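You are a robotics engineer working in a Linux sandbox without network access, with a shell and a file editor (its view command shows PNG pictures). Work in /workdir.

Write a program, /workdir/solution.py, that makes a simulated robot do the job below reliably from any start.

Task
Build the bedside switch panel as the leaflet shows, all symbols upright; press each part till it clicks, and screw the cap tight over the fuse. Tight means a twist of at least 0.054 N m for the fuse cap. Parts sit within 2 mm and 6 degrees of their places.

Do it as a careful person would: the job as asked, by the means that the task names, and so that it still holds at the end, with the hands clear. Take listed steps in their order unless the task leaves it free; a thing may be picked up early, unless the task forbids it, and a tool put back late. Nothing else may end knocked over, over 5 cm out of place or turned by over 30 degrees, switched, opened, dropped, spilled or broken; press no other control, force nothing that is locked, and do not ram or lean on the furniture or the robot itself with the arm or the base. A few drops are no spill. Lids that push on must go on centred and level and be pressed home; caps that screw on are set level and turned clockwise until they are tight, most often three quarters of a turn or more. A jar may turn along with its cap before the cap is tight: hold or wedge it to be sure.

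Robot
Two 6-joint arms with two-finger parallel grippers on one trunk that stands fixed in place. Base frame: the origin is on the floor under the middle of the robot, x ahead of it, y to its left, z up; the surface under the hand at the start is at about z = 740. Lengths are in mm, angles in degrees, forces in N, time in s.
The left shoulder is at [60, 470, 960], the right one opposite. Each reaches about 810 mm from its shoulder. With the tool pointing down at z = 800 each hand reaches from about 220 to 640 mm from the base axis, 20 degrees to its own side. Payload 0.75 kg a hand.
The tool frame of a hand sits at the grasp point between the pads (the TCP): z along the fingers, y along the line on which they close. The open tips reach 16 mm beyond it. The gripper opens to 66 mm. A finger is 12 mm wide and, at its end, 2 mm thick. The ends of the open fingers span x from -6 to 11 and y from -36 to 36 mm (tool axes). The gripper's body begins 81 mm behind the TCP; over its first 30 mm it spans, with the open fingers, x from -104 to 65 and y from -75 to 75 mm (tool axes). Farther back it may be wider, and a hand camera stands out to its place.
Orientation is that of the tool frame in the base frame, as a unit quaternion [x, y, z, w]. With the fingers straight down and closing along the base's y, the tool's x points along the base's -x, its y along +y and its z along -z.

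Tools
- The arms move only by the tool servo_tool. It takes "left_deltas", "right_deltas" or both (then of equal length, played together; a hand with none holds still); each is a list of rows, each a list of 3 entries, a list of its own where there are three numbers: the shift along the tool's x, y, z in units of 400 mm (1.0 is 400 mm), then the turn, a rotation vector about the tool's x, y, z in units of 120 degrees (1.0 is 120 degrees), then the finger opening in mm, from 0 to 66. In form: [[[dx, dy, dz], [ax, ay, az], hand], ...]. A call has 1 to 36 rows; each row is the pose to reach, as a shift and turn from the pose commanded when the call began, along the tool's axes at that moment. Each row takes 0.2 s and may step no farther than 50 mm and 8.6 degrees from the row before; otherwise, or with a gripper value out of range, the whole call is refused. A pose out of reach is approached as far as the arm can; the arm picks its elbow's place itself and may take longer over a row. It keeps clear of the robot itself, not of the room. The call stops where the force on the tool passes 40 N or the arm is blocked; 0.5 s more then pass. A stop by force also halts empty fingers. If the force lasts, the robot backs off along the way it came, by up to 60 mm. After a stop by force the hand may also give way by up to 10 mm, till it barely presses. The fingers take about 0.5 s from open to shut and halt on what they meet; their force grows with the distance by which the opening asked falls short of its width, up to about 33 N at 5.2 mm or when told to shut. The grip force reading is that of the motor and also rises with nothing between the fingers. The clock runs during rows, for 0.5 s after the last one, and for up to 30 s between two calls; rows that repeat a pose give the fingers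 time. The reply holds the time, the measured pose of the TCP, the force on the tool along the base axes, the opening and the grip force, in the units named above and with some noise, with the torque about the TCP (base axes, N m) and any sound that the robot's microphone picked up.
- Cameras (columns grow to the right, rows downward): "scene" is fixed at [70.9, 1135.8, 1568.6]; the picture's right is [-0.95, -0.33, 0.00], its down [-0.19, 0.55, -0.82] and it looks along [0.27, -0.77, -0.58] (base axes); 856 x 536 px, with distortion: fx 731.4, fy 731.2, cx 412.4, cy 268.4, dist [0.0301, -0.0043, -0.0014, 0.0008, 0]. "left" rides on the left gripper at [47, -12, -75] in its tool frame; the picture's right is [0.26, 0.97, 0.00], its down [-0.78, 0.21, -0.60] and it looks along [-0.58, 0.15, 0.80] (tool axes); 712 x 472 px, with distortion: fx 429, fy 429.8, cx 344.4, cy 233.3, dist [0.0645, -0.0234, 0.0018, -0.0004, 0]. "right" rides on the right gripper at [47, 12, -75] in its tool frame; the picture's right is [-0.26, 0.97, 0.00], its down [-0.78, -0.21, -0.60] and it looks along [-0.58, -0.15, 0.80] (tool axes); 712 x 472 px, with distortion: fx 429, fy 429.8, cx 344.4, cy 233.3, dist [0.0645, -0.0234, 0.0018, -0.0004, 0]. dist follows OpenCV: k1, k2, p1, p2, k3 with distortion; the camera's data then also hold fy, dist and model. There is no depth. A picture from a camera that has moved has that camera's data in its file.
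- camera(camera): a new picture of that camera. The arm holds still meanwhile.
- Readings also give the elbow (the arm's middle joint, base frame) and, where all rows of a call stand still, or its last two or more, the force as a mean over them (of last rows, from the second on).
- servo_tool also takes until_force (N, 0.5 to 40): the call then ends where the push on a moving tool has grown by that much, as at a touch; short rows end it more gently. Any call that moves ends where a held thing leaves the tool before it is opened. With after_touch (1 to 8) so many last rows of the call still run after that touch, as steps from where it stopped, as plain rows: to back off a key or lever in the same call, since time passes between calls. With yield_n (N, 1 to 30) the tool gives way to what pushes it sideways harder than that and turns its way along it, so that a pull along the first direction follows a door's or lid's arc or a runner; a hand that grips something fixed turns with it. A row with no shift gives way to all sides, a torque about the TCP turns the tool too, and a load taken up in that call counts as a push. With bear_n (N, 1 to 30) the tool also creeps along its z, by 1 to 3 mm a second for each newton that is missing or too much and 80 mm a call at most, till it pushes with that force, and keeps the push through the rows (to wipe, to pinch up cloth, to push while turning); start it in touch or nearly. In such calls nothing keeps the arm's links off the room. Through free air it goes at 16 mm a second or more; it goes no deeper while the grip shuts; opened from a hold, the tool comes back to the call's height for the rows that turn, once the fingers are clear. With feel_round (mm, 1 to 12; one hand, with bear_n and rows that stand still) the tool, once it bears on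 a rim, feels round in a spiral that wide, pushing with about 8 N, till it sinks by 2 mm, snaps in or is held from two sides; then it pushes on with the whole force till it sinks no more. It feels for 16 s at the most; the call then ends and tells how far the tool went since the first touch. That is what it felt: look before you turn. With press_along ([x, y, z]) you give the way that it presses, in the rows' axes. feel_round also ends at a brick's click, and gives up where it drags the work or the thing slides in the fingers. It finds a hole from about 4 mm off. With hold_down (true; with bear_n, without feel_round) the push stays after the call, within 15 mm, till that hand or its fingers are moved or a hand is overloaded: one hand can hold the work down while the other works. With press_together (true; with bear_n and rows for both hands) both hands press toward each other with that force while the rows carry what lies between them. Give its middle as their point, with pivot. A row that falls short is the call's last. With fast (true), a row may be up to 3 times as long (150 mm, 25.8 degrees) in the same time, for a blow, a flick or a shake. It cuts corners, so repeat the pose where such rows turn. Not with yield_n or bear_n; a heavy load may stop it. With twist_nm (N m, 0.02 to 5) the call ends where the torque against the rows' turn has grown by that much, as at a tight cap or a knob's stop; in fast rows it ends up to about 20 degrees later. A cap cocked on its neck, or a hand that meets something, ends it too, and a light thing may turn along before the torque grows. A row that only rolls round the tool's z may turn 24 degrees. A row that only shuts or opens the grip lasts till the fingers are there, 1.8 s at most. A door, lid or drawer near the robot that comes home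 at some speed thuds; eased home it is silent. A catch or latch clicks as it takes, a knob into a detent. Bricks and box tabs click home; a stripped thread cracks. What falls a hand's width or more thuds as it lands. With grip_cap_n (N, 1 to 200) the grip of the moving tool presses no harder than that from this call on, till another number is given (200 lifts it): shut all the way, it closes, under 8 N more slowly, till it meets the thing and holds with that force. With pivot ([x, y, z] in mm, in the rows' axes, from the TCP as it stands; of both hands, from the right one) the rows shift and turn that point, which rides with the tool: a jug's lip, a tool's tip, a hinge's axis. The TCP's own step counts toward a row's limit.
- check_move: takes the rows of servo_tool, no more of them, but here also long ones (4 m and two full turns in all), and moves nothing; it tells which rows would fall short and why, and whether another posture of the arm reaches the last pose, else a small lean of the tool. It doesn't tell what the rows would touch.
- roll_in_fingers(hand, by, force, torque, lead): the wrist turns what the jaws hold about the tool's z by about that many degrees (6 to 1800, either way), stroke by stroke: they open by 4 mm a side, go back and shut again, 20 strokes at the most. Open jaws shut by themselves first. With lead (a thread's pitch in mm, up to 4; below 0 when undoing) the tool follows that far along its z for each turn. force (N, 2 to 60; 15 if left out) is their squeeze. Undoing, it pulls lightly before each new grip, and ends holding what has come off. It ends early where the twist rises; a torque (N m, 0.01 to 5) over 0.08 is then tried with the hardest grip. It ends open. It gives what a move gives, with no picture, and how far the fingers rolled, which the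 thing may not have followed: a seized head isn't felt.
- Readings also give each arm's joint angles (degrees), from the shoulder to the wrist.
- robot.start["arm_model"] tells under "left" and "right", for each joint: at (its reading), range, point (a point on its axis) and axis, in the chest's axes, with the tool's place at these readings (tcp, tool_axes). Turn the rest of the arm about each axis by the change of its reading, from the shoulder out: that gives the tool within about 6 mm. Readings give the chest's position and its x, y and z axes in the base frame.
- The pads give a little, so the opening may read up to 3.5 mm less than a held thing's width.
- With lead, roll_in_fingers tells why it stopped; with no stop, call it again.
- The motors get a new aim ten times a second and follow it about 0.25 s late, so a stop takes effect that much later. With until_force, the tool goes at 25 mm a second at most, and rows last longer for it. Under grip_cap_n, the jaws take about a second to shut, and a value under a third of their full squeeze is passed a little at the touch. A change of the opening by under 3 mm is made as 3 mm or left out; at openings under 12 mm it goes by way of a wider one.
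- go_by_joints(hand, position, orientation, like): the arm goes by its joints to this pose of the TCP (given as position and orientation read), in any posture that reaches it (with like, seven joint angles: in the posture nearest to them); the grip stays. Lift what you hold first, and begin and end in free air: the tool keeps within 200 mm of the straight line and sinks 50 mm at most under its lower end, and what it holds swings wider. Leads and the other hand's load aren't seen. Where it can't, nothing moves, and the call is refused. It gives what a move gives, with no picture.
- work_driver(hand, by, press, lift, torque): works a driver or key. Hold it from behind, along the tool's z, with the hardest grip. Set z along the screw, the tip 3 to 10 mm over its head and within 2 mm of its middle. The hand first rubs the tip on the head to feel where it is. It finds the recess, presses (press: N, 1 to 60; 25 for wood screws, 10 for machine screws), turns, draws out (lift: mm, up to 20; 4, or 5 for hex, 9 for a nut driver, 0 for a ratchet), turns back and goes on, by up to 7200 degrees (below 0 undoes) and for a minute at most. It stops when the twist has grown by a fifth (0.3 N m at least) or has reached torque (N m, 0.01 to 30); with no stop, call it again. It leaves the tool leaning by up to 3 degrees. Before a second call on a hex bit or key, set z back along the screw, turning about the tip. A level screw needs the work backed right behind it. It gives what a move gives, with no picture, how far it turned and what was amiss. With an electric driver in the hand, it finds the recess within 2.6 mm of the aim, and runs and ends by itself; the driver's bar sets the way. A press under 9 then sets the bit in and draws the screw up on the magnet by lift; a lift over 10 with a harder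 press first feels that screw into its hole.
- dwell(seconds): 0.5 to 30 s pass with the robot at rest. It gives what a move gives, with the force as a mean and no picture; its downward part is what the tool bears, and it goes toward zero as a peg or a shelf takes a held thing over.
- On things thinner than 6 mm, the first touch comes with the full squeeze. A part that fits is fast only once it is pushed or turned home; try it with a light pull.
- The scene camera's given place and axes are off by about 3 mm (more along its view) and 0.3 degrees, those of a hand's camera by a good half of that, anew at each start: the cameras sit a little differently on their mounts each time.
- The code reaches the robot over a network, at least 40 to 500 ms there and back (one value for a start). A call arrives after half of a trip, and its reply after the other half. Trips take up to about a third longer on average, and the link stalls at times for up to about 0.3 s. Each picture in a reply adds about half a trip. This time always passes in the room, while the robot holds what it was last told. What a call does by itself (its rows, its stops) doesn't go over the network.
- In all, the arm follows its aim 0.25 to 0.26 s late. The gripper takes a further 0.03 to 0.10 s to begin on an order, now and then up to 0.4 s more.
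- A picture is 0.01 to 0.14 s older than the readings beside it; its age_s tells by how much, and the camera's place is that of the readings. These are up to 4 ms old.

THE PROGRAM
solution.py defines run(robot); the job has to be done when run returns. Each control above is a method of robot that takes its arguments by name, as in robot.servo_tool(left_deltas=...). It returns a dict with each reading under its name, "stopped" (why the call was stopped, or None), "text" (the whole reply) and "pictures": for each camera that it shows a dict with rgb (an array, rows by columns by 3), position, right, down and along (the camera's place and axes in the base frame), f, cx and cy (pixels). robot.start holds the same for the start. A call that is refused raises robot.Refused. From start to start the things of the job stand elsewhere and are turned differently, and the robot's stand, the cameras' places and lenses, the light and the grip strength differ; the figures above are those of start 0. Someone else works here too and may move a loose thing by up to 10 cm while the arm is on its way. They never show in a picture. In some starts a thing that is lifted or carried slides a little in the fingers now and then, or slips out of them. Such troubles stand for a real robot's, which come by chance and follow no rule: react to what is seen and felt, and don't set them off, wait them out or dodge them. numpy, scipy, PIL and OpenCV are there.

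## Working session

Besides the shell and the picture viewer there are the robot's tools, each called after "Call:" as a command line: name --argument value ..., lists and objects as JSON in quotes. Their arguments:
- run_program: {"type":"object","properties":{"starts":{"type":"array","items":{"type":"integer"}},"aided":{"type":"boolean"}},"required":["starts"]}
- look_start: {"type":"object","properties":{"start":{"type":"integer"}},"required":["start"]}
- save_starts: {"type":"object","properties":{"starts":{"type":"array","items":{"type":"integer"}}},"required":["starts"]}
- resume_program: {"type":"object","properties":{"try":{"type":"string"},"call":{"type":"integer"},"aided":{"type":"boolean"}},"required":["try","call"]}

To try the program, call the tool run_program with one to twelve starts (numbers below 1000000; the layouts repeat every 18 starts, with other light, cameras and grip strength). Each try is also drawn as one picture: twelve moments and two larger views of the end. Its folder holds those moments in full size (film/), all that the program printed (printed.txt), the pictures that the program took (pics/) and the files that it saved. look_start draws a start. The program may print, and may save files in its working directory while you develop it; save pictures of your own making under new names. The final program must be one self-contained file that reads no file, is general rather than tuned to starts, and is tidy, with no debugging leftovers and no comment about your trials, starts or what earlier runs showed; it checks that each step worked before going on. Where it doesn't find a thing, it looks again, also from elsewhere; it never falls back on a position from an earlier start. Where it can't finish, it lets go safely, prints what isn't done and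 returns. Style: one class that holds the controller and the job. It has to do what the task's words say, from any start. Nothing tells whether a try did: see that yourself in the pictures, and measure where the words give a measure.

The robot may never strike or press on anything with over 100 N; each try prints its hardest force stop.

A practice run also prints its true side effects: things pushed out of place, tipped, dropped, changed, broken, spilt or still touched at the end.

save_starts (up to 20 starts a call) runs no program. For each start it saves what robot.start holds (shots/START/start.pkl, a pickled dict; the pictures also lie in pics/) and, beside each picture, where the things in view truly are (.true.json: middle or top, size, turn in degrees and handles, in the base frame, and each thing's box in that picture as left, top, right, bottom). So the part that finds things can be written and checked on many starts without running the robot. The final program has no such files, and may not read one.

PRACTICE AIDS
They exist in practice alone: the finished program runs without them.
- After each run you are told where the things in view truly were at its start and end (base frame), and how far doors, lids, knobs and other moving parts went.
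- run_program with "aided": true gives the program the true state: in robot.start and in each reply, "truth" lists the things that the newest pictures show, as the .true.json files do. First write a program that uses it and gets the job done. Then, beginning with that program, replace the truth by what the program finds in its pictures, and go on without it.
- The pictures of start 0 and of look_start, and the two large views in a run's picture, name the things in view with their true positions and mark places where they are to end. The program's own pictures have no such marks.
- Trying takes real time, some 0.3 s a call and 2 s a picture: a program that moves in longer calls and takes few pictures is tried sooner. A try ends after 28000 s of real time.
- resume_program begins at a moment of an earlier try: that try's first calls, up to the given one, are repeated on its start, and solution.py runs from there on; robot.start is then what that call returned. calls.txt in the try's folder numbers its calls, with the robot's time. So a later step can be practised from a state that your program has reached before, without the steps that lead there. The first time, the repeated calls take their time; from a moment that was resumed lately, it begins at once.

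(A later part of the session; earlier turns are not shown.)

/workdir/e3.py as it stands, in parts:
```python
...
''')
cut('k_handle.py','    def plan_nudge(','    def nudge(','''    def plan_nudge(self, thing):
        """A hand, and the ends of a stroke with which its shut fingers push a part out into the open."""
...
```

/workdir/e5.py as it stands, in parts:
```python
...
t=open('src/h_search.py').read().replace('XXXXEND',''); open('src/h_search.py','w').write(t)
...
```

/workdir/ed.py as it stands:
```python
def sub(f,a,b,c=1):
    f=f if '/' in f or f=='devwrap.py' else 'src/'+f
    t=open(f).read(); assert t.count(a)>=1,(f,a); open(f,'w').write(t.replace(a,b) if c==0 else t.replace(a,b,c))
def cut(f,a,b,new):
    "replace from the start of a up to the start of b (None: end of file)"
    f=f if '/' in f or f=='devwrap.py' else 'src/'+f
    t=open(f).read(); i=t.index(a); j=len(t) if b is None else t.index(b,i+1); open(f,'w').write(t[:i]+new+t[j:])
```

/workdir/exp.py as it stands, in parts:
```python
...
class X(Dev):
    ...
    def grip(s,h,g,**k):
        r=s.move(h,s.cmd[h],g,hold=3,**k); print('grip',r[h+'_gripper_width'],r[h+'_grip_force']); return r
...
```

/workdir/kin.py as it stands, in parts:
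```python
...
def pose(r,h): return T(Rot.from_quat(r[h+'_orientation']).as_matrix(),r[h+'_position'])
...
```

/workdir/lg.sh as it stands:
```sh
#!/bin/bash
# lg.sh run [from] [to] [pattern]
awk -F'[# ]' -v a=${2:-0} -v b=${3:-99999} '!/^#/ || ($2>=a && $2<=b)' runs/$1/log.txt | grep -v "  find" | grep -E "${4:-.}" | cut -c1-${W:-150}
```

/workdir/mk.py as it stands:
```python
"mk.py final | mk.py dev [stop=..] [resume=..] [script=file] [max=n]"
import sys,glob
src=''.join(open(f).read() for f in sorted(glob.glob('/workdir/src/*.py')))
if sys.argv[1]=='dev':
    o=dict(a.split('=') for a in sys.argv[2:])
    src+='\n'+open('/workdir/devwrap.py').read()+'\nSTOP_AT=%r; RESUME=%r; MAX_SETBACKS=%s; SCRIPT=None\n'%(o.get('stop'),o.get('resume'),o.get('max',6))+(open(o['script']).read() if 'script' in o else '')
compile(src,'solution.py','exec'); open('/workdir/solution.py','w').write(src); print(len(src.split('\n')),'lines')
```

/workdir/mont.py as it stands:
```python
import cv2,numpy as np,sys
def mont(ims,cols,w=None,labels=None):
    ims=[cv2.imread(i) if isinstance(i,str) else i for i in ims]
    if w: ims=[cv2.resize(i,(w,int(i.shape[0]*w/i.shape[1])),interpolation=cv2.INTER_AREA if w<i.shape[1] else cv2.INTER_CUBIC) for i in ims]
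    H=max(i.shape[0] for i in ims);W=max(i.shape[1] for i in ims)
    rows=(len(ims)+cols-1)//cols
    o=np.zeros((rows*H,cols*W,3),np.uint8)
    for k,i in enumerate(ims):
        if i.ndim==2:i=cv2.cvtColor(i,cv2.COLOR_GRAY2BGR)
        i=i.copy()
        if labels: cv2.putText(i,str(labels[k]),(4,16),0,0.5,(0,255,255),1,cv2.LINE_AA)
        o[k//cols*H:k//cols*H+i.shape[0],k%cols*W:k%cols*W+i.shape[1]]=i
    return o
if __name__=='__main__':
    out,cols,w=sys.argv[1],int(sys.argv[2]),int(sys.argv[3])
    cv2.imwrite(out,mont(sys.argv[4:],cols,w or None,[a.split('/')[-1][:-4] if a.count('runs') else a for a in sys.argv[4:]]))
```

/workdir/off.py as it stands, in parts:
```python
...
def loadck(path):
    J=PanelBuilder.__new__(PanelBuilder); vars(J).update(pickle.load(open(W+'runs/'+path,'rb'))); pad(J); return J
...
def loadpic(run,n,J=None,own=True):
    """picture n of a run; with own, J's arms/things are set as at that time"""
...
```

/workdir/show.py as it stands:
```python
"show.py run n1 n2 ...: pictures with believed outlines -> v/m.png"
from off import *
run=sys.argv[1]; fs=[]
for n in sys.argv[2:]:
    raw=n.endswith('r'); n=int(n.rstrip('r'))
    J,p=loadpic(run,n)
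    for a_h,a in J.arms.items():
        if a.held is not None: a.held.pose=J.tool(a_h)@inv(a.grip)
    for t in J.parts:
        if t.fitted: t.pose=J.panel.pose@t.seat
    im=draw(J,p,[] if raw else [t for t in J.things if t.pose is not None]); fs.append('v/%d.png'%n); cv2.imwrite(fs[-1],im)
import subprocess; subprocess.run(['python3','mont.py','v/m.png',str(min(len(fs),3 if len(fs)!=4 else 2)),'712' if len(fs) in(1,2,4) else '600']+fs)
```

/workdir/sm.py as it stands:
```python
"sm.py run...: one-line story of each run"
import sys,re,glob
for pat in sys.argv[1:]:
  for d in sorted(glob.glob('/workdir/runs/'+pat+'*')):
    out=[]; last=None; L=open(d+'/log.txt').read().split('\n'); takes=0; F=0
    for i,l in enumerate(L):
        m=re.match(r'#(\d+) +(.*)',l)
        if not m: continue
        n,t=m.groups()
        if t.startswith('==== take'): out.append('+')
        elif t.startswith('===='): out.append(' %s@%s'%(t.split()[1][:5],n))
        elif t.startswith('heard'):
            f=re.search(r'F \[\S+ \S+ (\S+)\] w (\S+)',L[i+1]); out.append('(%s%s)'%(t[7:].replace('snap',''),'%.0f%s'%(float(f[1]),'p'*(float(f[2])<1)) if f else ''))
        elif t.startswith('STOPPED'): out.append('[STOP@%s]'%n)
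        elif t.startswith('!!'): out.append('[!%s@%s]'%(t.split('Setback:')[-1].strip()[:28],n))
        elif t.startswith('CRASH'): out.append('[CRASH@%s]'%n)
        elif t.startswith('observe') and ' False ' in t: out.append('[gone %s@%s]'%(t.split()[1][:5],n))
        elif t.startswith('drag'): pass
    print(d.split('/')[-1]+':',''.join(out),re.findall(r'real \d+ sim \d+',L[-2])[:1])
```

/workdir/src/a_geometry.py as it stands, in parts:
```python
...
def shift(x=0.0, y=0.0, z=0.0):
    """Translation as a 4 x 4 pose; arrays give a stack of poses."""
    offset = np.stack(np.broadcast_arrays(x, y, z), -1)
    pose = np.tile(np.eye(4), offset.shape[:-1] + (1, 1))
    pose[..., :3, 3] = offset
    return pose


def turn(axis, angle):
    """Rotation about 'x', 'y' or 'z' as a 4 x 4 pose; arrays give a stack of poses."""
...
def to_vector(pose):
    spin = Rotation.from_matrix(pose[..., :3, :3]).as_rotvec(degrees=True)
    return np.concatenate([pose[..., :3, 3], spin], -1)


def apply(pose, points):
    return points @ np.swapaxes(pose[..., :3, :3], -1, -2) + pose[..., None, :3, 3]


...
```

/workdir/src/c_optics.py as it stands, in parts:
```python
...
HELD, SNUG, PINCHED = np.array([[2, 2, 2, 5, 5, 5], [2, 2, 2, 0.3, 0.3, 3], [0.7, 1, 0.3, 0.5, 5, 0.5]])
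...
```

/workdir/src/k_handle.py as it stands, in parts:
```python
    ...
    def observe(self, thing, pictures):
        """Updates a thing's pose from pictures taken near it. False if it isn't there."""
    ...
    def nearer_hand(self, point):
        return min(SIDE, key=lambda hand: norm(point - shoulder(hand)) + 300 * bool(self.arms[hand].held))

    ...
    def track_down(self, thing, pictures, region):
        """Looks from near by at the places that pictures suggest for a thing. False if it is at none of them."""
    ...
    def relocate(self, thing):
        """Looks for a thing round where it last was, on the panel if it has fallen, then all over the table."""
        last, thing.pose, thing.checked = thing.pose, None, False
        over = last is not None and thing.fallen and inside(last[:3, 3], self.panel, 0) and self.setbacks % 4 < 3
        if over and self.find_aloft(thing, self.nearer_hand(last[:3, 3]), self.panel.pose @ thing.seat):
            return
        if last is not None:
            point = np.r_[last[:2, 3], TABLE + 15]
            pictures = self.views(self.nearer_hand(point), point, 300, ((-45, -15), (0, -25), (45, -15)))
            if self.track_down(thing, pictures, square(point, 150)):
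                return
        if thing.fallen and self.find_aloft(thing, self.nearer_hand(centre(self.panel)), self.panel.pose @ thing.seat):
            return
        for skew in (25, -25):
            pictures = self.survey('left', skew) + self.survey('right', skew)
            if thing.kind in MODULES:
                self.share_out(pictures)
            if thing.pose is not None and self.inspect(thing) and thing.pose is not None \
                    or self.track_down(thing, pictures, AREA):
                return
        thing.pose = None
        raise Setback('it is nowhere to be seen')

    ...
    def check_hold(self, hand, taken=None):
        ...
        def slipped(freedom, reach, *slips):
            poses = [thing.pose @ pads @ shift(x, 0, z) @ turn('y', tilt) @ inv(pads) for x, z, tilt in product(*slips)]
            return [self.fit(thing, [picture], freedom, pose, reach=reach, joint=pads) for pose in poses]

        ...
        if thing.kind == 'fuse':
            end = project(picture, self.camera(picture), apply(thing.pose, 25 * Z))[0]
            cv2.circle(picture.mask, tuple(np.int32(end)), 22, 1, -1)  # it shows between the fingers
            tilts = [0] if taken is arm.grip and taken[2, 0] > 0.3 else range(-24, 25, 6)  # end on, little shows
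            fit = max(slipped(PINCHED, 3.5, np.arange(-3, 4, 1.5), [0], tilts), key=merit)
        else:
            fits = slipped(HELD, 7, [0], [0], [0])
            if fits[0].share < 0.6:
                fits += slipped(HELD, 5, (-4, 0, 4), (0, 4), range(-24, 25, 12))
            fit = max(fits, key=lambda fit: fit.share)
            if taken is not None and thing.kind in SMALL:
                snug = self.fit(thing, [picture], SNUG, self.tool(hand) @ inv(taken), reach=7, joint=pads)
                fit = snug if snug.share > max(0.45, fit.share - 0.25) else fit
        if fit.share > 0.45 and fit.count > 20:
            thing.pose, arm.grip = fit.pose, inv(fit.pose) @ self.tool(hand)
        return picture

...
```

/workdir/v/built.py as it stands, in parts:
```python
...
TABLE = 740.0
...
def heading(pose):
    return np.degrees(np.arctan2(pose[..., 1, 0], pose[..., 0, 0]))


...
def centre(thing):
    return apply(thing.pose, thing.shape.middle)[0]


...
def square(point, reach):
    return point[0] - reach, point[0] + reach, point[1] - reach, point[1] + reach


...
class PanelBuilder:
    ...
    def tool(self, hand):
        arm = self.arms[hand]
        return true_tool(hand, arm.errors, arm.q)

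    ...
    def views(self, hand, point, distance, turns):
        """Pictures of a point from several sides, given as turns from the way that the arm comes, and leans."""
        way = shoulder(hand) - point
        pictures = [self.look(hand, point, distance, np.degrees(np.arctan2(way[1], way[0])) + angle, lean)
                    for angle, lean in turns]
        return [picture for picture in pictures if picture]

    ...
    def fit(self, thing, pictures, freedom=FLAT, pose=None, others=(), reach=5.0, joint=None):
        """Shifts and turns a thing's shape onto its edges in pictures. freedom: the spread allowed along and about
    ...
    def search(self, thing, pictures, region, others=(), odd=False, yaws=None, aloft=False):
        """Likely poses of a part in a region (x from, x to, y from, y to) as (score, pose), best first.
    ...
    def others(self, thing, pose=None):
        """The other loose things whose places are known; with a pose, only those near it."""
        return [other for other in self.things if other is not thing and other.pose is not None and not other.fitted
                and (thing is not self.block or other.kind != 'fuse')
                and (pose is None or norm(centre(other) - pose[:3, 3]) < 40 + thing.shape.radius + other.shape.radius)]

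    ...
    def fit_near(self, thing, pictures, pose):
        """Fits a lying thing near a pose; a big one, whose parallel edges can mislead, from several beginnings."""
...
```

View /workdir/v/m.png

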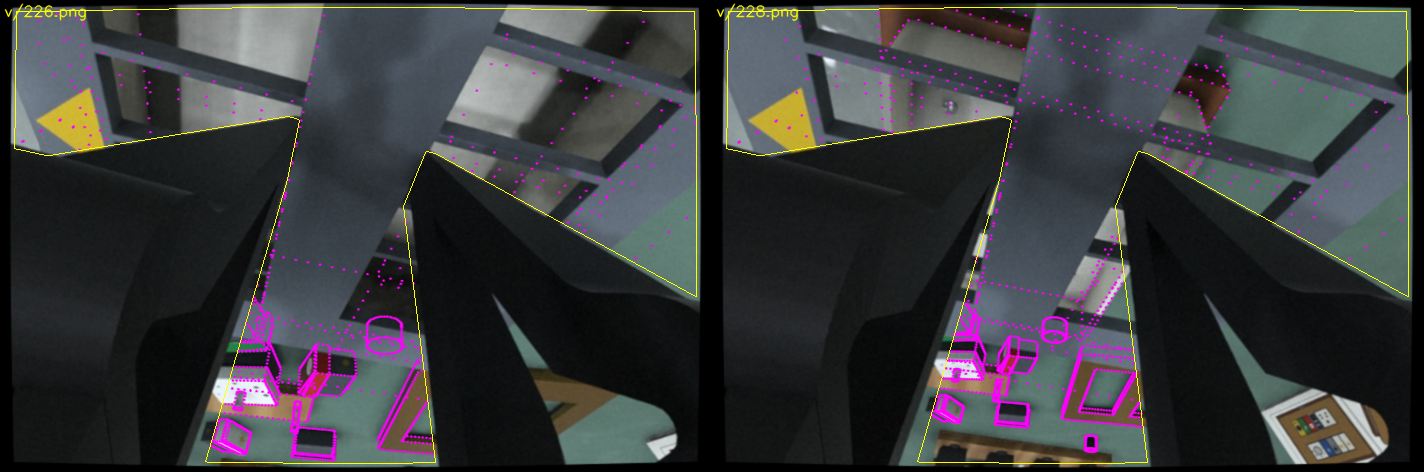

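```bash
cd /workdir && grep -n "^HELD\|^SNUG\|^PINCHED\|^FREE\|^FLAT\|^NEAR\|HELD," src/c_optics.py src/a_geometry.py; cat > an54.py <<'E'
from off import *
run='084_start56'
for n in (226,288):
    J,p=loadpic(run,n); hand=p.hand; arm=J.arms[hand]; t=arm.held; t.pose=J.tool(hand)@inv(arm.grip); pads=arm.grip@shift(z=12)
    R=[]
    for x,z,tilt in product((-8,-4,0,4,8),(-4,0,4,8,12),range(-24,25,6)):
        q=t.pose@pads@shift(x,0,z)@turn('y',tilt)@inv(pads); f=J.fit(t,[p],HELD,q,reach=5,joint=pads)
        R.append((f.share,f.count,(x,z,tilt),to_vector(inv(t.pose@pads)@f.pose@pads).round(1),(apply(f.pose,t.shape.middle)[0]-centre(t)).round(1)))
    for r in sorted(R,key=lambda r:-r[0])[:5]: print(n,'%.2f'%r[0],*r[1:])
E
python3 an54.py
```

```text
src/c_optics.py:15:FLAT, NEAR, FREE = np.array([[20, 20, 0.01, 0.01, 0.01, 20], [4, 4, 2, 0.3, 0.3, 2], [20] * 6])
src/c_optics.py:16:HELD, SNUG, PINCHED = np.array([[2, 2, 2, 5, 5, 5], [2, 2, 2, 0.3, 0.3, 3], [0.7, 1, 0.3, 0.5, 5, 0.5]])
226 0.80 232 (0, 12, 0) [ 2.1 -0.2  7.6 -0.8  3.3  0.2] [-0.2  0.6 -8.4]
226 0.80 231 (4, 4, 6) [ 2.1 -0.2  7.5 -0.8  3.3  0.2] [-0.2  0.6 -8.3]
226 0.60 226 (0, 8, 6) [ 0.  -0.3  8.2 -0.9  3.7  0.1] [-0.2 -1.5 -8.7]
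226 0.59 233 (4, 8, 0) [ 4.  -0.3  7.  -1.   2.8  0.2] [-0.3  2.5 -8.2]
226 0.48 228 (0, 8, 0) [-0.1 -0.3  8.1 -1.   2.7  0.2] [-0.2 -1.7 -8.4]
288 0.79 232 (4, 4, 6) [ 1.9 -0.5  6.7 -0.8  3.8  0.3] [-0.7 -0.2 -7.6]
288 0.79 231 (0, 8, 0) [ 1.9 -0.5  6.7 -0.8  3.8  0.3] [-0.7 -0.2 -7.6]
288 0.71 232 (0, 12, 0) [ 1.9 -0.5  6.7 -0.8  3.8  0.3] [-0.7 -0.2 -7.6]
288 0.60 227 (0, 8, 6) [-0.1 -0.5  7.4 -0.8  4.2  0.3] [ 1.3 -0.9 -7.9]
288 0.59 230 (4, 8, 0) [ 3.8 -0.5  6.1 -0.9  3.3  0.4] [-2.6  0.5 -7.3]
```

```bash
cd /workdir && python3 - <<'E'
from ed import *
sub('k_handle.py',"""                fits += slipped(HELD, 5, (-4, 0, 4), (0, 4), range(-24, 25, 12))
""","""                fits += slipped(HELD, 5, (-4, 0, 4), (0, 4), range(-24, 25, 12))
                fits += [fit for fit in slipped(HELD, 5, (-4, 0, 4), (4, 8, 12), range(-18, 19, 6)) if fit.share > 0.66]
""")
E
awk -F'[# ]' '$2>=228 && $2<=311' runs/084_start56/log.txt | cut -c1-170; python3 show.py 084_start56 $(ls runs/084_start56/d | grep png | cut -c1-4 | awk '$1>228 && $1<245 {printf "%dr ",$1}' | cut -d' ' -f1-6)
```

```text
#228   aim 0.49/150 panel moved [0.6 0.3 -0.4 0.0 -0.0 0.1]
#228 !! SETBACK <run_path>.Setback: the panel is not as it was
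#285   observe base True 0.88/472 [370.4 3.7 0.0] y-88.7 t0.0  moved 0.3 0.0 | true base d=[3.9 0.7 0.0] y-89 t0 z740.0
#288   hold frame w 28.1 0.43/211 [0.0 0.0 -0.0 -0.0 -0.0 -0.0] | true frame d=[4.6 1.7 8.0] y-20 t4 z752.0
#291     slide push 0.0 miss [1.7 1.3 6.8] F [-11.2 5.5 9.0] w 28.1
#293 berth [425.0 -15.0 0.0] y-88.7 t0.0
#311 calibrate 4 share 1.00 ['[370.3 3.8 0.0] y-88.7 t0.0']
#311 ==== take frame real 842 sim 576
#311   plan frame left lean 24 q [25.0 54.0 66.0 -0.0 38.0 11.0] -> None 0.0s
```

View /workdir/v/m.png

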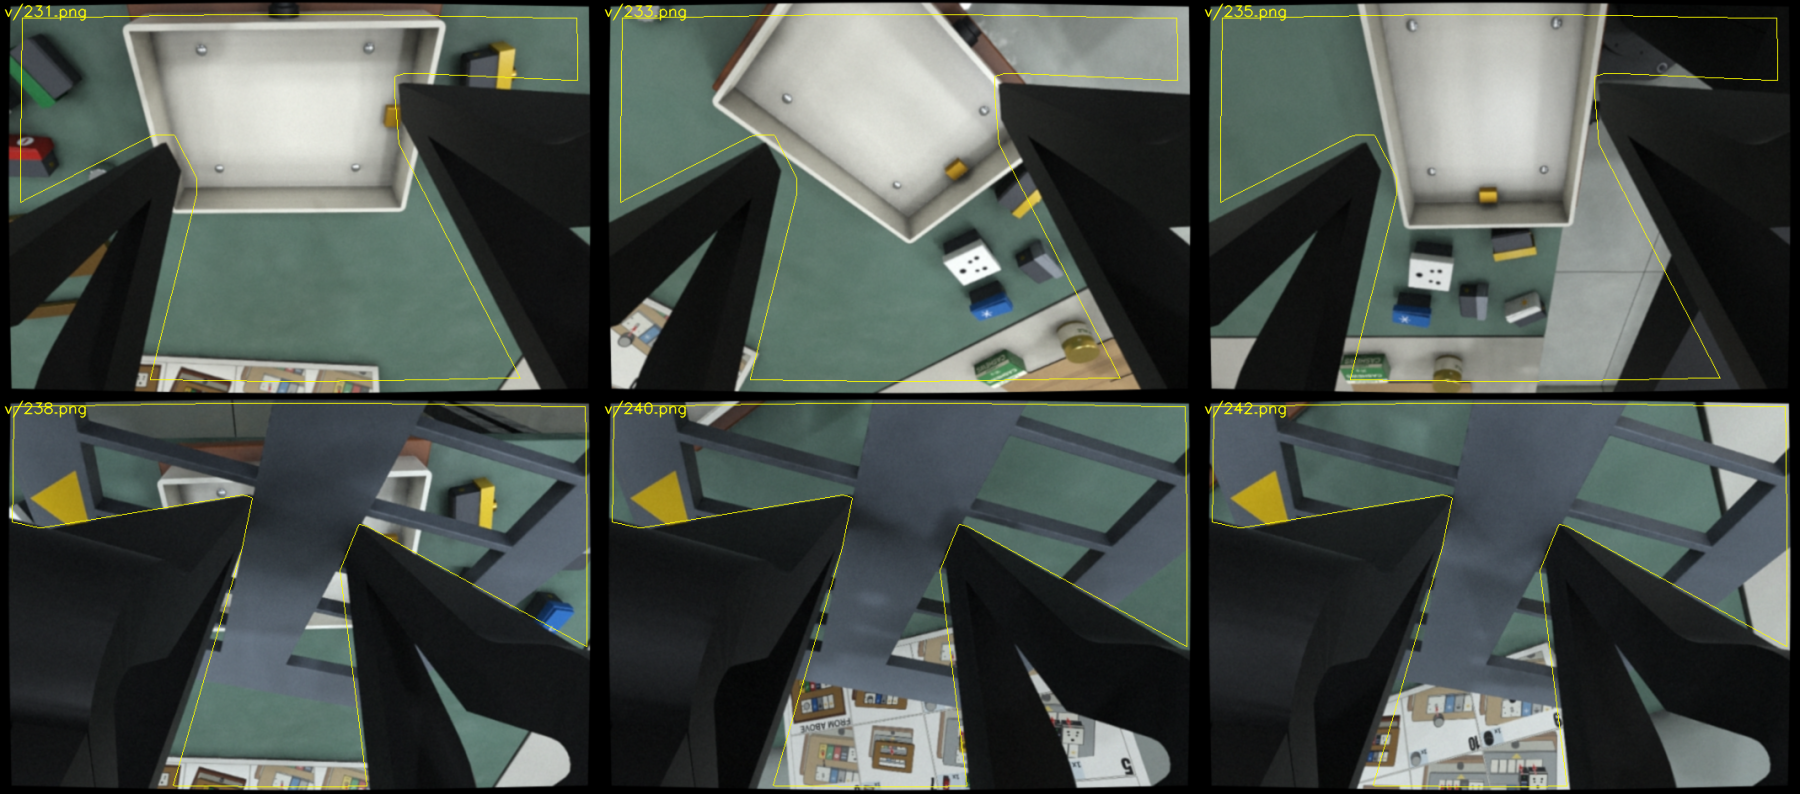

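```bash
cd /workdir && cat > an55.py <<'E'
from off import *
run='084_start56'; K=loadck(run+'/ck_224.pkl')
J,p=loadpic(run,231); ps=[p]+[loadpic(run,n,J,False)[1] for n in (233,235)]; J.brim=K.brim
t=J.panel; pt=K.panel.pose[:3,3]
for t2 in J.others(t): 
    if t2.kind=='frame': print('frame',t2.pose[:3,3])
print([(round(s,2),q[:3,3].round(),round(heading(q))) for s,q in J.search(t,ps,square(pt,150),J.others(t))][:5])
f=J.fit_near(t,ps,K.panel.pose); print(f.share,f.count)
print([(round(s,2),q[:3,3].round(),round(heading(q))) for s,q in J.search(t,ps,square(pt,150),[])][:5])
E
python3 an55.py
```

```text
frame [338.21 515.88 977.47]
[(np.float32(0.49), array([357., -18., 740.]), -72), (np.float32(0.44), array([233., 150., 740.]), -136)]
0.8781617 768
[(np.float32(0.49), array([357., -18., 740.]), -72), (np.float32(0.42), array([233., 150., 740.]), -136)]
```

```bash
cd /workdir && python3 - <<'E'
from ed import *
sub('k_handle.py',"""            point = np.r_[last[:2, 3], TABLE + 15]
            pictures = self.views(self.nearer_hand(point), point, 300, ((-45, -15), (0, -25), (45, -15)))
            if self.track_down(thing, pictures, square(point, 150)):
                return
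""","""            point, distance = np.r_[last[:2, 3], TABLE + 15], 290 + thing.shape.radius / 2
            pictures = self.views(self.nearer_hand(point), point, distance, ((-45, -15), (0, -25), (45, -15)))
            thing.pose = last
            if thing is self.panel and pictures and self.observe(thing, pictures) \\
                    or self.track_down(thing, pictures, square(point, 150)):
                return
""")
E
grep -n "def track_down" -A14 src/k_handle.py; awk 'length>120' src/*.py; python3 mk.py dev max=14
```

```text
36:    def track_down(self, thing, pictures, region):
37-        """Looks from near by at the places that pictures suggest for a thing. False if it is at none of them."""
38-        if thing.kind == 'fuse' and not thing.fallen:
39-            return self.find(thing, pictures, region) and self.inspect(thing)
40-        tried = []
41-        for _, pose in self.trials(thing, pictures, region, thing.fallen, 0.5):
42-            if len(tried) < 4 and all(apart(pose, other)[0] > 25 for other in tried):
43-                tried.append(pose)
44-                thing.pose, thing.known, thing.checked = pose, False, False
45-                if self.inspect(thing) and thing.pose is not None:
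46-                    return True
47-        thing.pose = None
48-        return False
49-
50-    def find_aloft(self, thing, hand, guess):
2299 lines
```

```bash
cd /workdir && python3 - <<'E'
from ed import *
sub('k_handle.py',"""            thing.pose = last
            if thing is self.panel and pictures and self.observe(thing, pictures) \\
                    or self.track_down(thing, pictures, square(point, 150)):
                return
""","""            thing.pose = last if thing is self.panel and pictures else None
            if thing.pose is not None and self.observe(thing, pictures) \\
                    or self.track_down(thing, pictures, square(point, 150)):
                return
""")
E
python3 mk.py dev max=14
```

```text
2299 lines
```

Call:
run_program --starts '[59,60,61,62]' --aided true

```text
start 59: the program ran to its end; ended at 1249 s after 804 calls; force stops 0; side effects: none; picture: runs/085_start59/film.png
truly, at the start (base frame, mm): switch panel base middle [579.0, 10.0, 766.0], turned -82.0 degrees; fuse middle [432.0, -276.0, 756.0], turned -94.0 degrees; grid frame middle [581.0, 264.0, 745.0], turned -91.0 degrees; light switch middle [410.0, 292.0, 751.0], turned 20.0 degrees; light switch middle [372.0, -187.0, 751.0], turned 142.0 degrees; lamp switch middle [409.0, 14.0, 751.0], turned 99.0 degrees; cooling switch middle [411.0, -115.0, 751.0], turned -90.0 degrees; fan regulator middle [334.0, 92.0, 761.0], turned -166.0 degrees; socket module middle [433.0, 80.0, 755.0], turned 20.0 degrees; charger module middle [339.0, -20.0, 751.0], turned -113.0 degrees; privacy switch middle [405.0, 171.0, 751.0], turned 118.0 degrees; housekeeping switch middle [405.0, -50.0, 751.0], turned 163.0 degrees; fuse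 holder middle [312.0, 278.0, 751.0], turned 17.0 degrees; cover plate middle [563.0, -294.0, 745.0], turned -100.0 degrees; regulator knob middle [577.0, -280.0, 757.0], turned -72.0 degrees; fuse block middle [388.0, -273.0, 745.0], turned -94.0 degrees
truly, at the end (base frame, mm): switch panel base middle [366.0, -19.0, 766.0], turned -92.0 degrees; fuse middle [329.0, -73.0, 811.0], turned -57.0 degrees; grid frame middle [366.0, -19.0, 793.0], turned -92.0 degrees; light switch middle [402.0, 14.0, 795.0], turned -92.0 degrees; light switch middle [403.0, 36.0, 795.0], turned -92.0 degrees; lamp switch middle [401.0, -9.0, 795.0], turned -92.0 degrees; cooling switch middle [400.0, -31.0, 795.0], turned -93.0 degrees; fan regulator middle [399.0, -65.0, 798.0], turned -92.0 degrees; socket module middle [333.0, 28.0, 793.0], turned -92.0 degrees; charger module middle [331.0, -6.0, 793.0], turned -92.0 degrees; privacy switch middle [330.0, -28.0, 795.0], turned -92.0 degrees; housekeeping switch middle [329.0, -51.0, 795.0], turned -93.0 degrees; fuse holder middle [328.0, -73.0, 795.0], turned -92.0 degrees; fuse cap middle [328.0, -73.0, 818.0], turned 103.0 degrees; cover plate middle [366.0, -19.0, 799.0], turned -93.0 degrees; regulator knob middle [399.0, -65.0, 816.0], turned 6.0 degrees
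truly, parts that move: breakfast box left front ear turns from 90 (shut) to 0 (open) degrees: -0 at the start, -0 to -0 on the way, -0 at the end
The panel is built.

start 60: the program ran to its end; ended at 1528 s after 955 calls; force stops 0; side effects: none; picture: runs/085_start60/film.png
truly, at the start (base frame, mm): switch panel base middle [547.0, -44.0, 766.0], turned -86.0 degrees; fuse middle [370.0, -336.0, 756.0], turned -104.0 degrees; grid frame middle [535.0, 213.0, 745.0], turned -132.0 degrees; light switch middle [383.0, -14.0, 751.0], turned 136.0 degrees; light switch middle [382.0, -421.0, 751.0], turned -79.0 degrees; lamp switch middle [322.0, 127.0, 751.0], turned 27.0 degrees; cooling switch middle [314.0, 328.0, 751.0], turned -120.0 degrees; fan regulator middle [536.0, -239.0, 761.0], turned 13.0 degrees; socket module middle [342.0, 215.0, 755.0], turned -120.0 degrees; charger module middle [417.0, -191.0, 751.0], turned -22.0 degrees; privacy switch middle [370.0, 62.0, 751.0], turned 102.0 degrees; housekeeping switch middle [298.0, 7.0, 751.0], turned 117.0 degrees; fuse holder middle [343.0, -90.0, 751.0], turned 153.0 degrees; fuse cap middle [331.0, -206.0, 749.0], turned 50.0 degrees; cover plate middle [544.0, -383.0, 745.0], turned 7.0 degrees; regulator knob middle [492.0, -348.0, 751.0], turned -22.0 degrees
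truly, at the end (base frame, mm): switch panel base middle [339.0, -14.0, 766.0], turned -84.0 degrees; fuse middle [311.0, -74.0, 811.0], turned -52.0 degrees; grid frame middle [339.0, -14.0, 793.0], turned -84.0 degrees; light switch middle [368.0, 46.0, 795.0], turned -84.0 degrees; light switch middle [370.0, 24.0, 795.0], turned -84.0 degrees; lamp switch middle [373.0, 1.0, 795.0], turned -84.0 degrees; cooling switch middle [375.0, -21.0, 795.0], turned -84.0 degrees; fan regulator middle [379.0, -55.0, 798.0], turned -84.0 degrees; socket module middle [300.0, 27.0, 793.0], turned -84.0 degrees; charger module middle [303.0, -6.0, 793.0], turned -84.0 degrees; privacy switch middle [306.0, -29.0, 795.0], turned -84.0 degrees; housekeeping switch middle [308.0, -51.0, 795.0], turned -84.0 degrees; fuse holder middle [311.0, -73.0, 795.0], turned -84.0 degrees; fuse cap middle [311.0, -73.0, 818.0], turned 142.0 degrees; cover plate middle [339.0, -14.0, 799.0], turned 96.0 degrees; regulator knob middle [379.0, -55.0, 816.0], turned 117.0 degrees
The panel is built.

start 61: the program ran to its end; ended at 3778 s after 2043 calls; force stops 0; side effects: sp fuse on the floor; picture: runs/085_start61/film.png
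truly, at the start (base frame, mm): switch panel base middle [600.0, -76.0, 766.0], turned -88.0 degrees; fuse middle [418.0, -411.0, 756.0], turned -72.0 degrees; grid frame middle [566.0, 185.0, 745.0], turned 130.0 degrees; light switch middle [317.0, 103.0, 751.0], turned 95.0 degrees; light switch middle [348.0, -322.0, 751.0], turned -111.0 degrees; lamp switch middle [390.0, 104.0, 751.0], turned 98.0 degrees; cooling switch middle [332.0, 31.0, 751.0], turned 0.0 degrees; fan regulator middle [329.0, -209.0, 761.0], turned 126.0 degrees; socket module middle [323.0, -36.0, 755.0], turned -92.0 degrees; charger module middle [437.0, -164.0, 751.0], turned 83.0 degrees; privacy switch middle [407.0, -24.0, 751.0], turned 106.0 degrees; housekeeping switch middle [421.0, -97.0, 751.0], turned 121.0 degrees; fuse holder middle [389.0, 181.0, 751.0], turned -41.0 degrees; fuse cap middle [558.0, -222.0, 748.0], turned -115.0 degrees; cover plate middle [606.0, -339.0, 745.0], turned -117.0 degrees; regulator knob middle [542.0, -332.0, 757.0], turned -112.0 degrees
truly, at the end (base frame, mm): switch panel base middle [370.0, -67.0, 766.0], turned -97.0 degrees; fuse middle [418.0, -411.0, 756.0], turned -72.0 degrees; grid frame middle [407.0, 131.0, 757.0], turned 162.0 degrees; light switch middle [316.0, 103.0, 751.0], turned 94.0 degrees; light switch middle [348.0, -322.0, 751.0], turned -111.0 degrees; lamp switch middle [352.0, 72.0, 751.0], turned 154.0 degrees; cooling switch middle [315.0, -365.0, 758.0], turned -81.0 degrees; fan regulator middle [360.0, -246.0, 761.0], turned -40.0 degrees; socket module middle [403.0, -290.0, 756.0], turned -61.0 degrees; charger module middle [464.0, -274.0, 751.0], turned 80.0 degrees; privacy switch middle [344.0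, -543.0, 751.0], turned -101.0 degrees; housekeeping switch middle [493.0, -500.0, 751.0], turned -80.0 degrees; cover plate middle [600.0, -347.0, 745.0], turned -112.0 degrees; regulator knob middle [536.0, -343.0, 757.0], turned -108.0 degrees; vane middle [378.0, -638.0, 778.0], turned -90.0 degrees; fuse block middle [376.0, -425.0, 745.0], turned -72.0 degrees
base it does not come to its place
base it does not come to its place
base it does not come to its place
base it does not come to its place
base it does not come to its place
base it does not come to its place
frame it is nowhere to be seen
frame it is nowhere to be seen
frame it is nowhere to be seen
frame it is nowhere to be seen
frame it is nowhere to be seen
frame it is nowhere to be seen
frame it is nowhere to be seen
frame it is nowhere to be seen
frame it is nowhere to be seen
stopped

start 62: the program ran to its end; ended at 1384 s after 868 calls; force stops 0; side effects: none; picture: runs/085_start62/film.png
truly, at the start (base frame, mm): switch panel base middle [586.0, 119.0, 766.0], turned -14.0 degrees; fuse middle [410.0, -194.0, 756.0], turned -95.0 degrees; grid frame middle [572.0, 361.0, 745.0], turned -166.0 degrees; light switch middle [393.0, 232.0, 751.0], turned -26.0 degrees; light switch middle [320.0, 13.0, 751.0], turned -166.0 degrees; lamp switch middle [387.0, 73.0, 751.0], turned -5.0 degrees; cooling switch middle [346.0, 141.0, 751.0], turned -16.0 degrees; fan regulator middle [371.0, -306.0, 761.0], turned 62.0 degrees; socket module middle [410.0, 385.0, 755.0], turned 114.0 degrees; charger module middle [329.0, -92.0, 751.0], turned 135.0 degrees; privacy switch middle [358.0, 463.0, 751.0], turned -149.0 degrees; housekeeping switch middle [415.0, 140.0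, 751.0], turned -158.0 degrees; fuse holder middle [420.0, -29.0, 751.0], turned -9.0 degrees; fuse cap middle [331.0, -186.0, 759.0], turned -119.0 degrees; cover plate middle [586.0, -185.0, 745.0], turned -75.0 degrees; regulator knob middle [578.0, -194.0, 757.0], turned 94.0 degrees
truly, at the end (base frame, mm): switch panel base middle [365.0, 27.0, 766.0], turned -87.0 degrees; fuse middle [333.0, -31.0, 811.0], turned -85.0 degrees; grid frame middle [365.0, 27.0, 793.0], turned -87.0 degrees; light switch middle [397.0, 85.0, 795.0], turned -87.0 degrees; light switch middle [398.0, 62.0, 795.0], turned -87.0 degrees; lamp switch middle [399.0, 40.0, 795.0], turned -87.0 degrees; cooling switch middle [401.0, 17.0, 795.0], turned -87.0 degrees; fan regulator middle [402.0, -17.0, 798.0], turned -87.0 degrees; socket module middle [328.0, 70.0, 793.0], turned -87.0 degrees; charger module middle [330.0, 36.0, 793.0], turned -88.0 degrees; privacy switch middle [331.0, 14.0, 795.0], turned -87.0 degrees; housekeeping switch middle [332.0, -9.0, 795.0], turned -88.0 degrees; fuse holder middle [333.0, -31.0, 795.0], turned -87.0 degrees; fuse cap middle [333.0, -31.0, 818.0], turned -49.0 degrees; cover plate middle [365.0, 27.0, 799.0], turned -87.0 degrees; regulator knob middle [402.0, -17.0, 816.0], turned 136.0 degrees
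The panel is built.
```

```bash
cd /workdir; python3 sm.py 085 | cut -c1-900; grep FINAL runs/085*/log.txt; W=170 ./lg.sh 085_start61 60 420 'berth|drag|observe base|SETB|====|strays|hindr|calib' | head -90
```

```text
085_start59:  surve@0 base@75++++++ frame@185 inser@191(29) light@208+ inser@227(16) light@252++ inser@287(21) lamp@302+ inser@321(24) cooli@338+ inser@356(27) regul@374 inser@380(25) socke@401 inser@407(23) charg@423 inser@429(21) priva@445++ inser@474(16) house@488+ inser@506(20) holde@522++ inser@553(17) cover@570+ inser@589(24p) fuse@616 inser@621 cap@634 inser@639 turn@648 knob@779 inser@787(23) clear@801 end@804 end@804 ['real 1622 sim 1249']
085_start60:  surve@0 base@75+++++ frame@182 inser@187(22) light@204+ inser@225(24p) light@252+ inser@269(33p) lamp@298+ inser@323(24) cooli@340++ inser@373(23p) regul@401 inser@409(25p) socke@433 inser@448(28) charg@467++ inser@501(32p) priva@528+ inser@548(24) house@566 inser@575(30p) holde@602+ inser@622(31p) cover@649+ inser@678(30p) fuse@715 inser@724 cap@737 inser@743 turn@753 knob@886[gone knob@888][gone knob@908]+ inser@924(27p) clear@952 end@955 end@955 ['real 1892 sim 1528']
085_start61:  surve@0 base@75[gone light@126][gone light@131][gone light@136]++++++++++++++[!it does not come to its plac@416]+++++++[!it does not come to its plac@540]+++++++[!it does not come to its plac@665]+++++++[!it does not come to its plac@791]+++++++[!it does not come to its plac@916]+++++++[!it does not come to its plac@1036]+ frame@1074[gone frame@1077](thud20)+[gone frame@1149][gone frame@1159][gone frame@1209][gone frame@1259][!it is nowhere to be seen@1259][gone frame@1309][gone frame@1359][!it is nowhere to be seen@1359][gone frame@1409][!it is nowhere to be seen@1454][gone frame@1505][gone frame@1555][!it is nowhere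 to be seen@1555][gone frame@1605][!it is nowhere to be seen@1650][gone frame@1701][gone frame@1751][!it is nowhere to be seen@1751][gone frame@1847][!it is nowhere to be seen@1847][gone frame@1897][gone frame@1947][!it is nowhere to be seen@1947][gone frame@20
085_start62:  surve@0 base@75+++++++++[gone base@217][gone base@223] frame@259 inser@268(29) light@286+ inser@305(22) light@321+ inser@339(30) lamp@357+ inser@375(24p) cooli@402 inser@407(20) regul@424 inser@430(16) socke@446 inser@454(26p) charg@480 inser@502(25) priva@520++ inser@554(24) house@571+ inser@590() holde@608 inser@615(19) cover@631+ inser@650(23p) fuse@675 inser@684 cap@697 inser@703 turn@711 knob@844 inser@851(20) clear@865 end@868 end@868 ['real 1794 sim 1384']
runs/085_start59/log.txt:#804 FINAL [] 0.86
runs/085_start60/log.txt:#955 FINAL [] 0.86
runs/085_start62/log.txt:#868 FINAL [] 0.86
#67 calibrate 18 share 0.90 ['[612.9 -77.2 0.0] y-87.8 t0.0', '[416.0 152.0 0.0] y-140.0 t0.0', '[620.3 -340.4 0.0] y-116.8 t0.0']
#67 calibrate 24 share 1.00 ['[612.0 -75.1 0.0] y-87.8 t0.0', '[416.0 152.0 0.0] y-140.0 t0.0', '[619.3 -338.3 0.0] y-116.8 t0.0']
#75 ==== base real 300 sim 166
#186 berth [440.0 -60.0 0.0] y-87.8 t0.0
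#186   drag right [56.9 -72.0 53.2] -> [457.3 -90.6 0.0] y-109.9 t0.0
#186 ==== take cap real 530 sim 386
#207   drag right [56.9 -72.0 53.2] -> [457.3 -90.6 0.0] y-109.9 t0.0
#207 ==== take regulator real 589 sim 441
#218   drag right [56.9 -72.0 53.2] -> [457.3 -90.6 0.0] y-109.9 t0.0
#218 ==== take charger real 615 sim 468
#232   drag right [56.9 -72.0 53.2] -> [457.3 -90.6 0.0] y-109.9 t0.0
#232 ==== take housekeeping real 637 sim 493
#247   drag right [56.9 -72.0 53.2] -> [457.3 -90.6 0.0] y-109.9 t0.0
#247 ==== take socket real 662 sim 519
#259   drag right [56.9 -72.0 53.2] -> [457.3 -90.6 0.0] y-109.9 t0.0
#259 ==== take cooling real 682 sim 540
#273   drag right [56.9 -72.0 53.2] -> [457.3 -90.6 0.0] y-109.9 t0.0
#273 ==== take privacy real 712 sim 569
#288   drag right [56.9 -72.0 53.2] -> [457.3 -90.6 0.0] y-109.9 t0.0
#292   strays False
#292 ==== take base real 747 sim 608
#292   drag right [56.9 -72.0 53.2] -> [457.3 -90.6 0.0] y-109.9 t0.0
#294   observe base True 0.89/256 [611.4 -74.3 0.0] y-87.8 t0.0  moved 1.0 0.0 | true base d=[10.9 1.7 0.0] y-88 t0 z740.0
#307   observe base True 0.88/511 [455.5 -94.0 0.0] y-111.5 t0.0  moved 3.9 1.6 | true base d=[11.0 1.2 0.0] y-112 t0 z740.0
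#307 berth [395.0 -60.0 0.0] y-90.0 t0.0
#307   drag right [97.0 -52.0 54.0] -> [433.5 -94.4 0.0] y-117.2 t0.0
#311   strays False
#311 ==== take base real 784 sim 645
#311   drag right [97.0 -52.0 54.0] -> [433.5 -94.4 0.0] y-117.2 t0.0
#313   observe base True 0.95/174 [455.6 -94.3 0.0] y-111.4 t0.0  moved 0.3 0.1 | true base d=[11.2 0.9 0.0] y-112 t0 z740.0
#326   observe base True 0.88/554 [434.6 -96.1 0.0] y-117.3 t0.0  moved 2.0 0.2 | true base d=[11.1 1.1 0.0] y-118 t0 z740.0
#326 berth [395.0 -60.0 0.0] y-90.0 t0.0
#326   drag right [97.0 -52.0 54.0] -> [434.1 -95.3 0.0] y-117.7 t0.0
#330   strays False
#330 ==== take base real 824 sim 683
#330   drag right [97.0 -52.0 54.0] -> [434.1 -95.3 0.0] y-117.7 t0.0
#332   observe base True 0.95/181 [434.6 -96.3 0.0] y-117.3 t0.0  moved 0.2 0.0 | true base d=[11.2 0.9 0.0] y-118 t0 z740.0
#345   observe base True 0.89/558 [434.1 -94.4 0.0] y-118.0 t0.0  moved 0.9 0.3 | true base d=[10.6 0.8 0.0] y-118 t0 z740.0
#345 berth [395.0 -60.0 0.0] y-90.0 t0.0
#345   drag right [97.0 -52.0 54.0] -> [434.1 -95.3 0.0] y-117.7 t0.0
#349   strays False
#349 ==== take base real 860 sim 721
#349   drag right [97.0 -52.0 54.0] -> [434.1 -95.3 0.0] y-117.7 t0.0
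#351   observe base True 0.95/175 [434.3 -95.1 0.0] y-118.0 t0.0  moved 0.7 0.0 | true base d=[10.9 0.2 0.0] y-118 t0 z740.0
#364   observe base True 0.87/558 [433.9 -95.6 0.0] y-117.7 t0.0  moved 0.4 0.0 | true base d=[11.4 0.7 0.0] y-118 t0 z740.0
#364 berth [395.0 -60.0 0.0] y-90.0 t0.0
#364   drag right [97.0 -52.0 54.0] -> [434.2 -95.3 0.0] y-117.7 t0.0
#368   strays False
#368 ==== take base real 898 sim 760
#368   drag right [97.0 -52.0 54.0] -> [434.2 -95.3 0.0] y-117.7 t0.0
#370   observe base True 0.94/176 [434.1 -96.3 0.0] y-117.6 t0.0  moved 0.8 0.1 | true base d=[11.7 -0.1 0.0] y-118 t0 z740.0
#381   observe base True 0.89/555 [433.4 -96.3 0.0] y-117.5 t0.0  moved 1.2 0.2 | true base d=[10.9 0.9 0.0] y-118 t0 z740.0
#381 berth [395.0 -60.0 0.0] y-90.0 t0.0
#381   drag right [97.0 -52.0 54.0] -> [434.1 -95.3 0.0] y-117.7 t0.0
#385   strays False
#385 ==== take base real 936 sim 796
#385   drag right [97.0 -52.0 54.0] -> [434.1 -95.3 0.0] y-117.7 t0.0
#387   observe base True 0.94/172 [433.9 -96.4 0.0] y-117.5 t0.0  moved 0.5 0.0 | true base d=[11.5 0.9 0.0] y-118 t0 z740.0
#398   observe base True 0.90/557 [434.5 -94.8 0.0] y-117.8 t0.0  moved 0.6 0.2 | true base d=[11.1 0.5 0.0] y-118 t0 z740.0
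#398 berth [395.0 -60.0 0.0] y-90.0 t0.0
#398   drag right [97.0 -56.9 53.2] -> [433.2 -97.0 0.0] y-117.3 t0.0
#402   strays False
#402 ==== take base real 981 sim 832
#402   drag right [97.0 -56.9 53.2] -> [433.2 -97.0 0.0] y-117.3 t0.0
#404   observe base True 0.93/179 [434.9 -95.2 0.0] y-117.8 t0.0  moved 0.6 0.0 | true base d=[11.5 -0.0 0.0] y-118 t0 z740.0
#416   observe base True 0.90/552 [432.9 -96.5 0.0] y-117.4 t0.0  moved 0.5 0.1 | true base d=[11.5 0.7 0.0] y-118 t0 z740.0
#416 !! SETBACK <run_path>.Setback: it does not come to its place
#416 berth [395.0 -60.0 0.0] y-90.0 t0.0
#416   drag right [97.0 -52.0 54.0] -> [434.0 -95.2 0.0] y-117.6 t0.0
#420   strays False
#420 ==== take base real 1029 sim 871
#420   drag right [97.0 -52.0 54.0] -> [434.0 -95.2 0.0] y-117.6 t0.0
```

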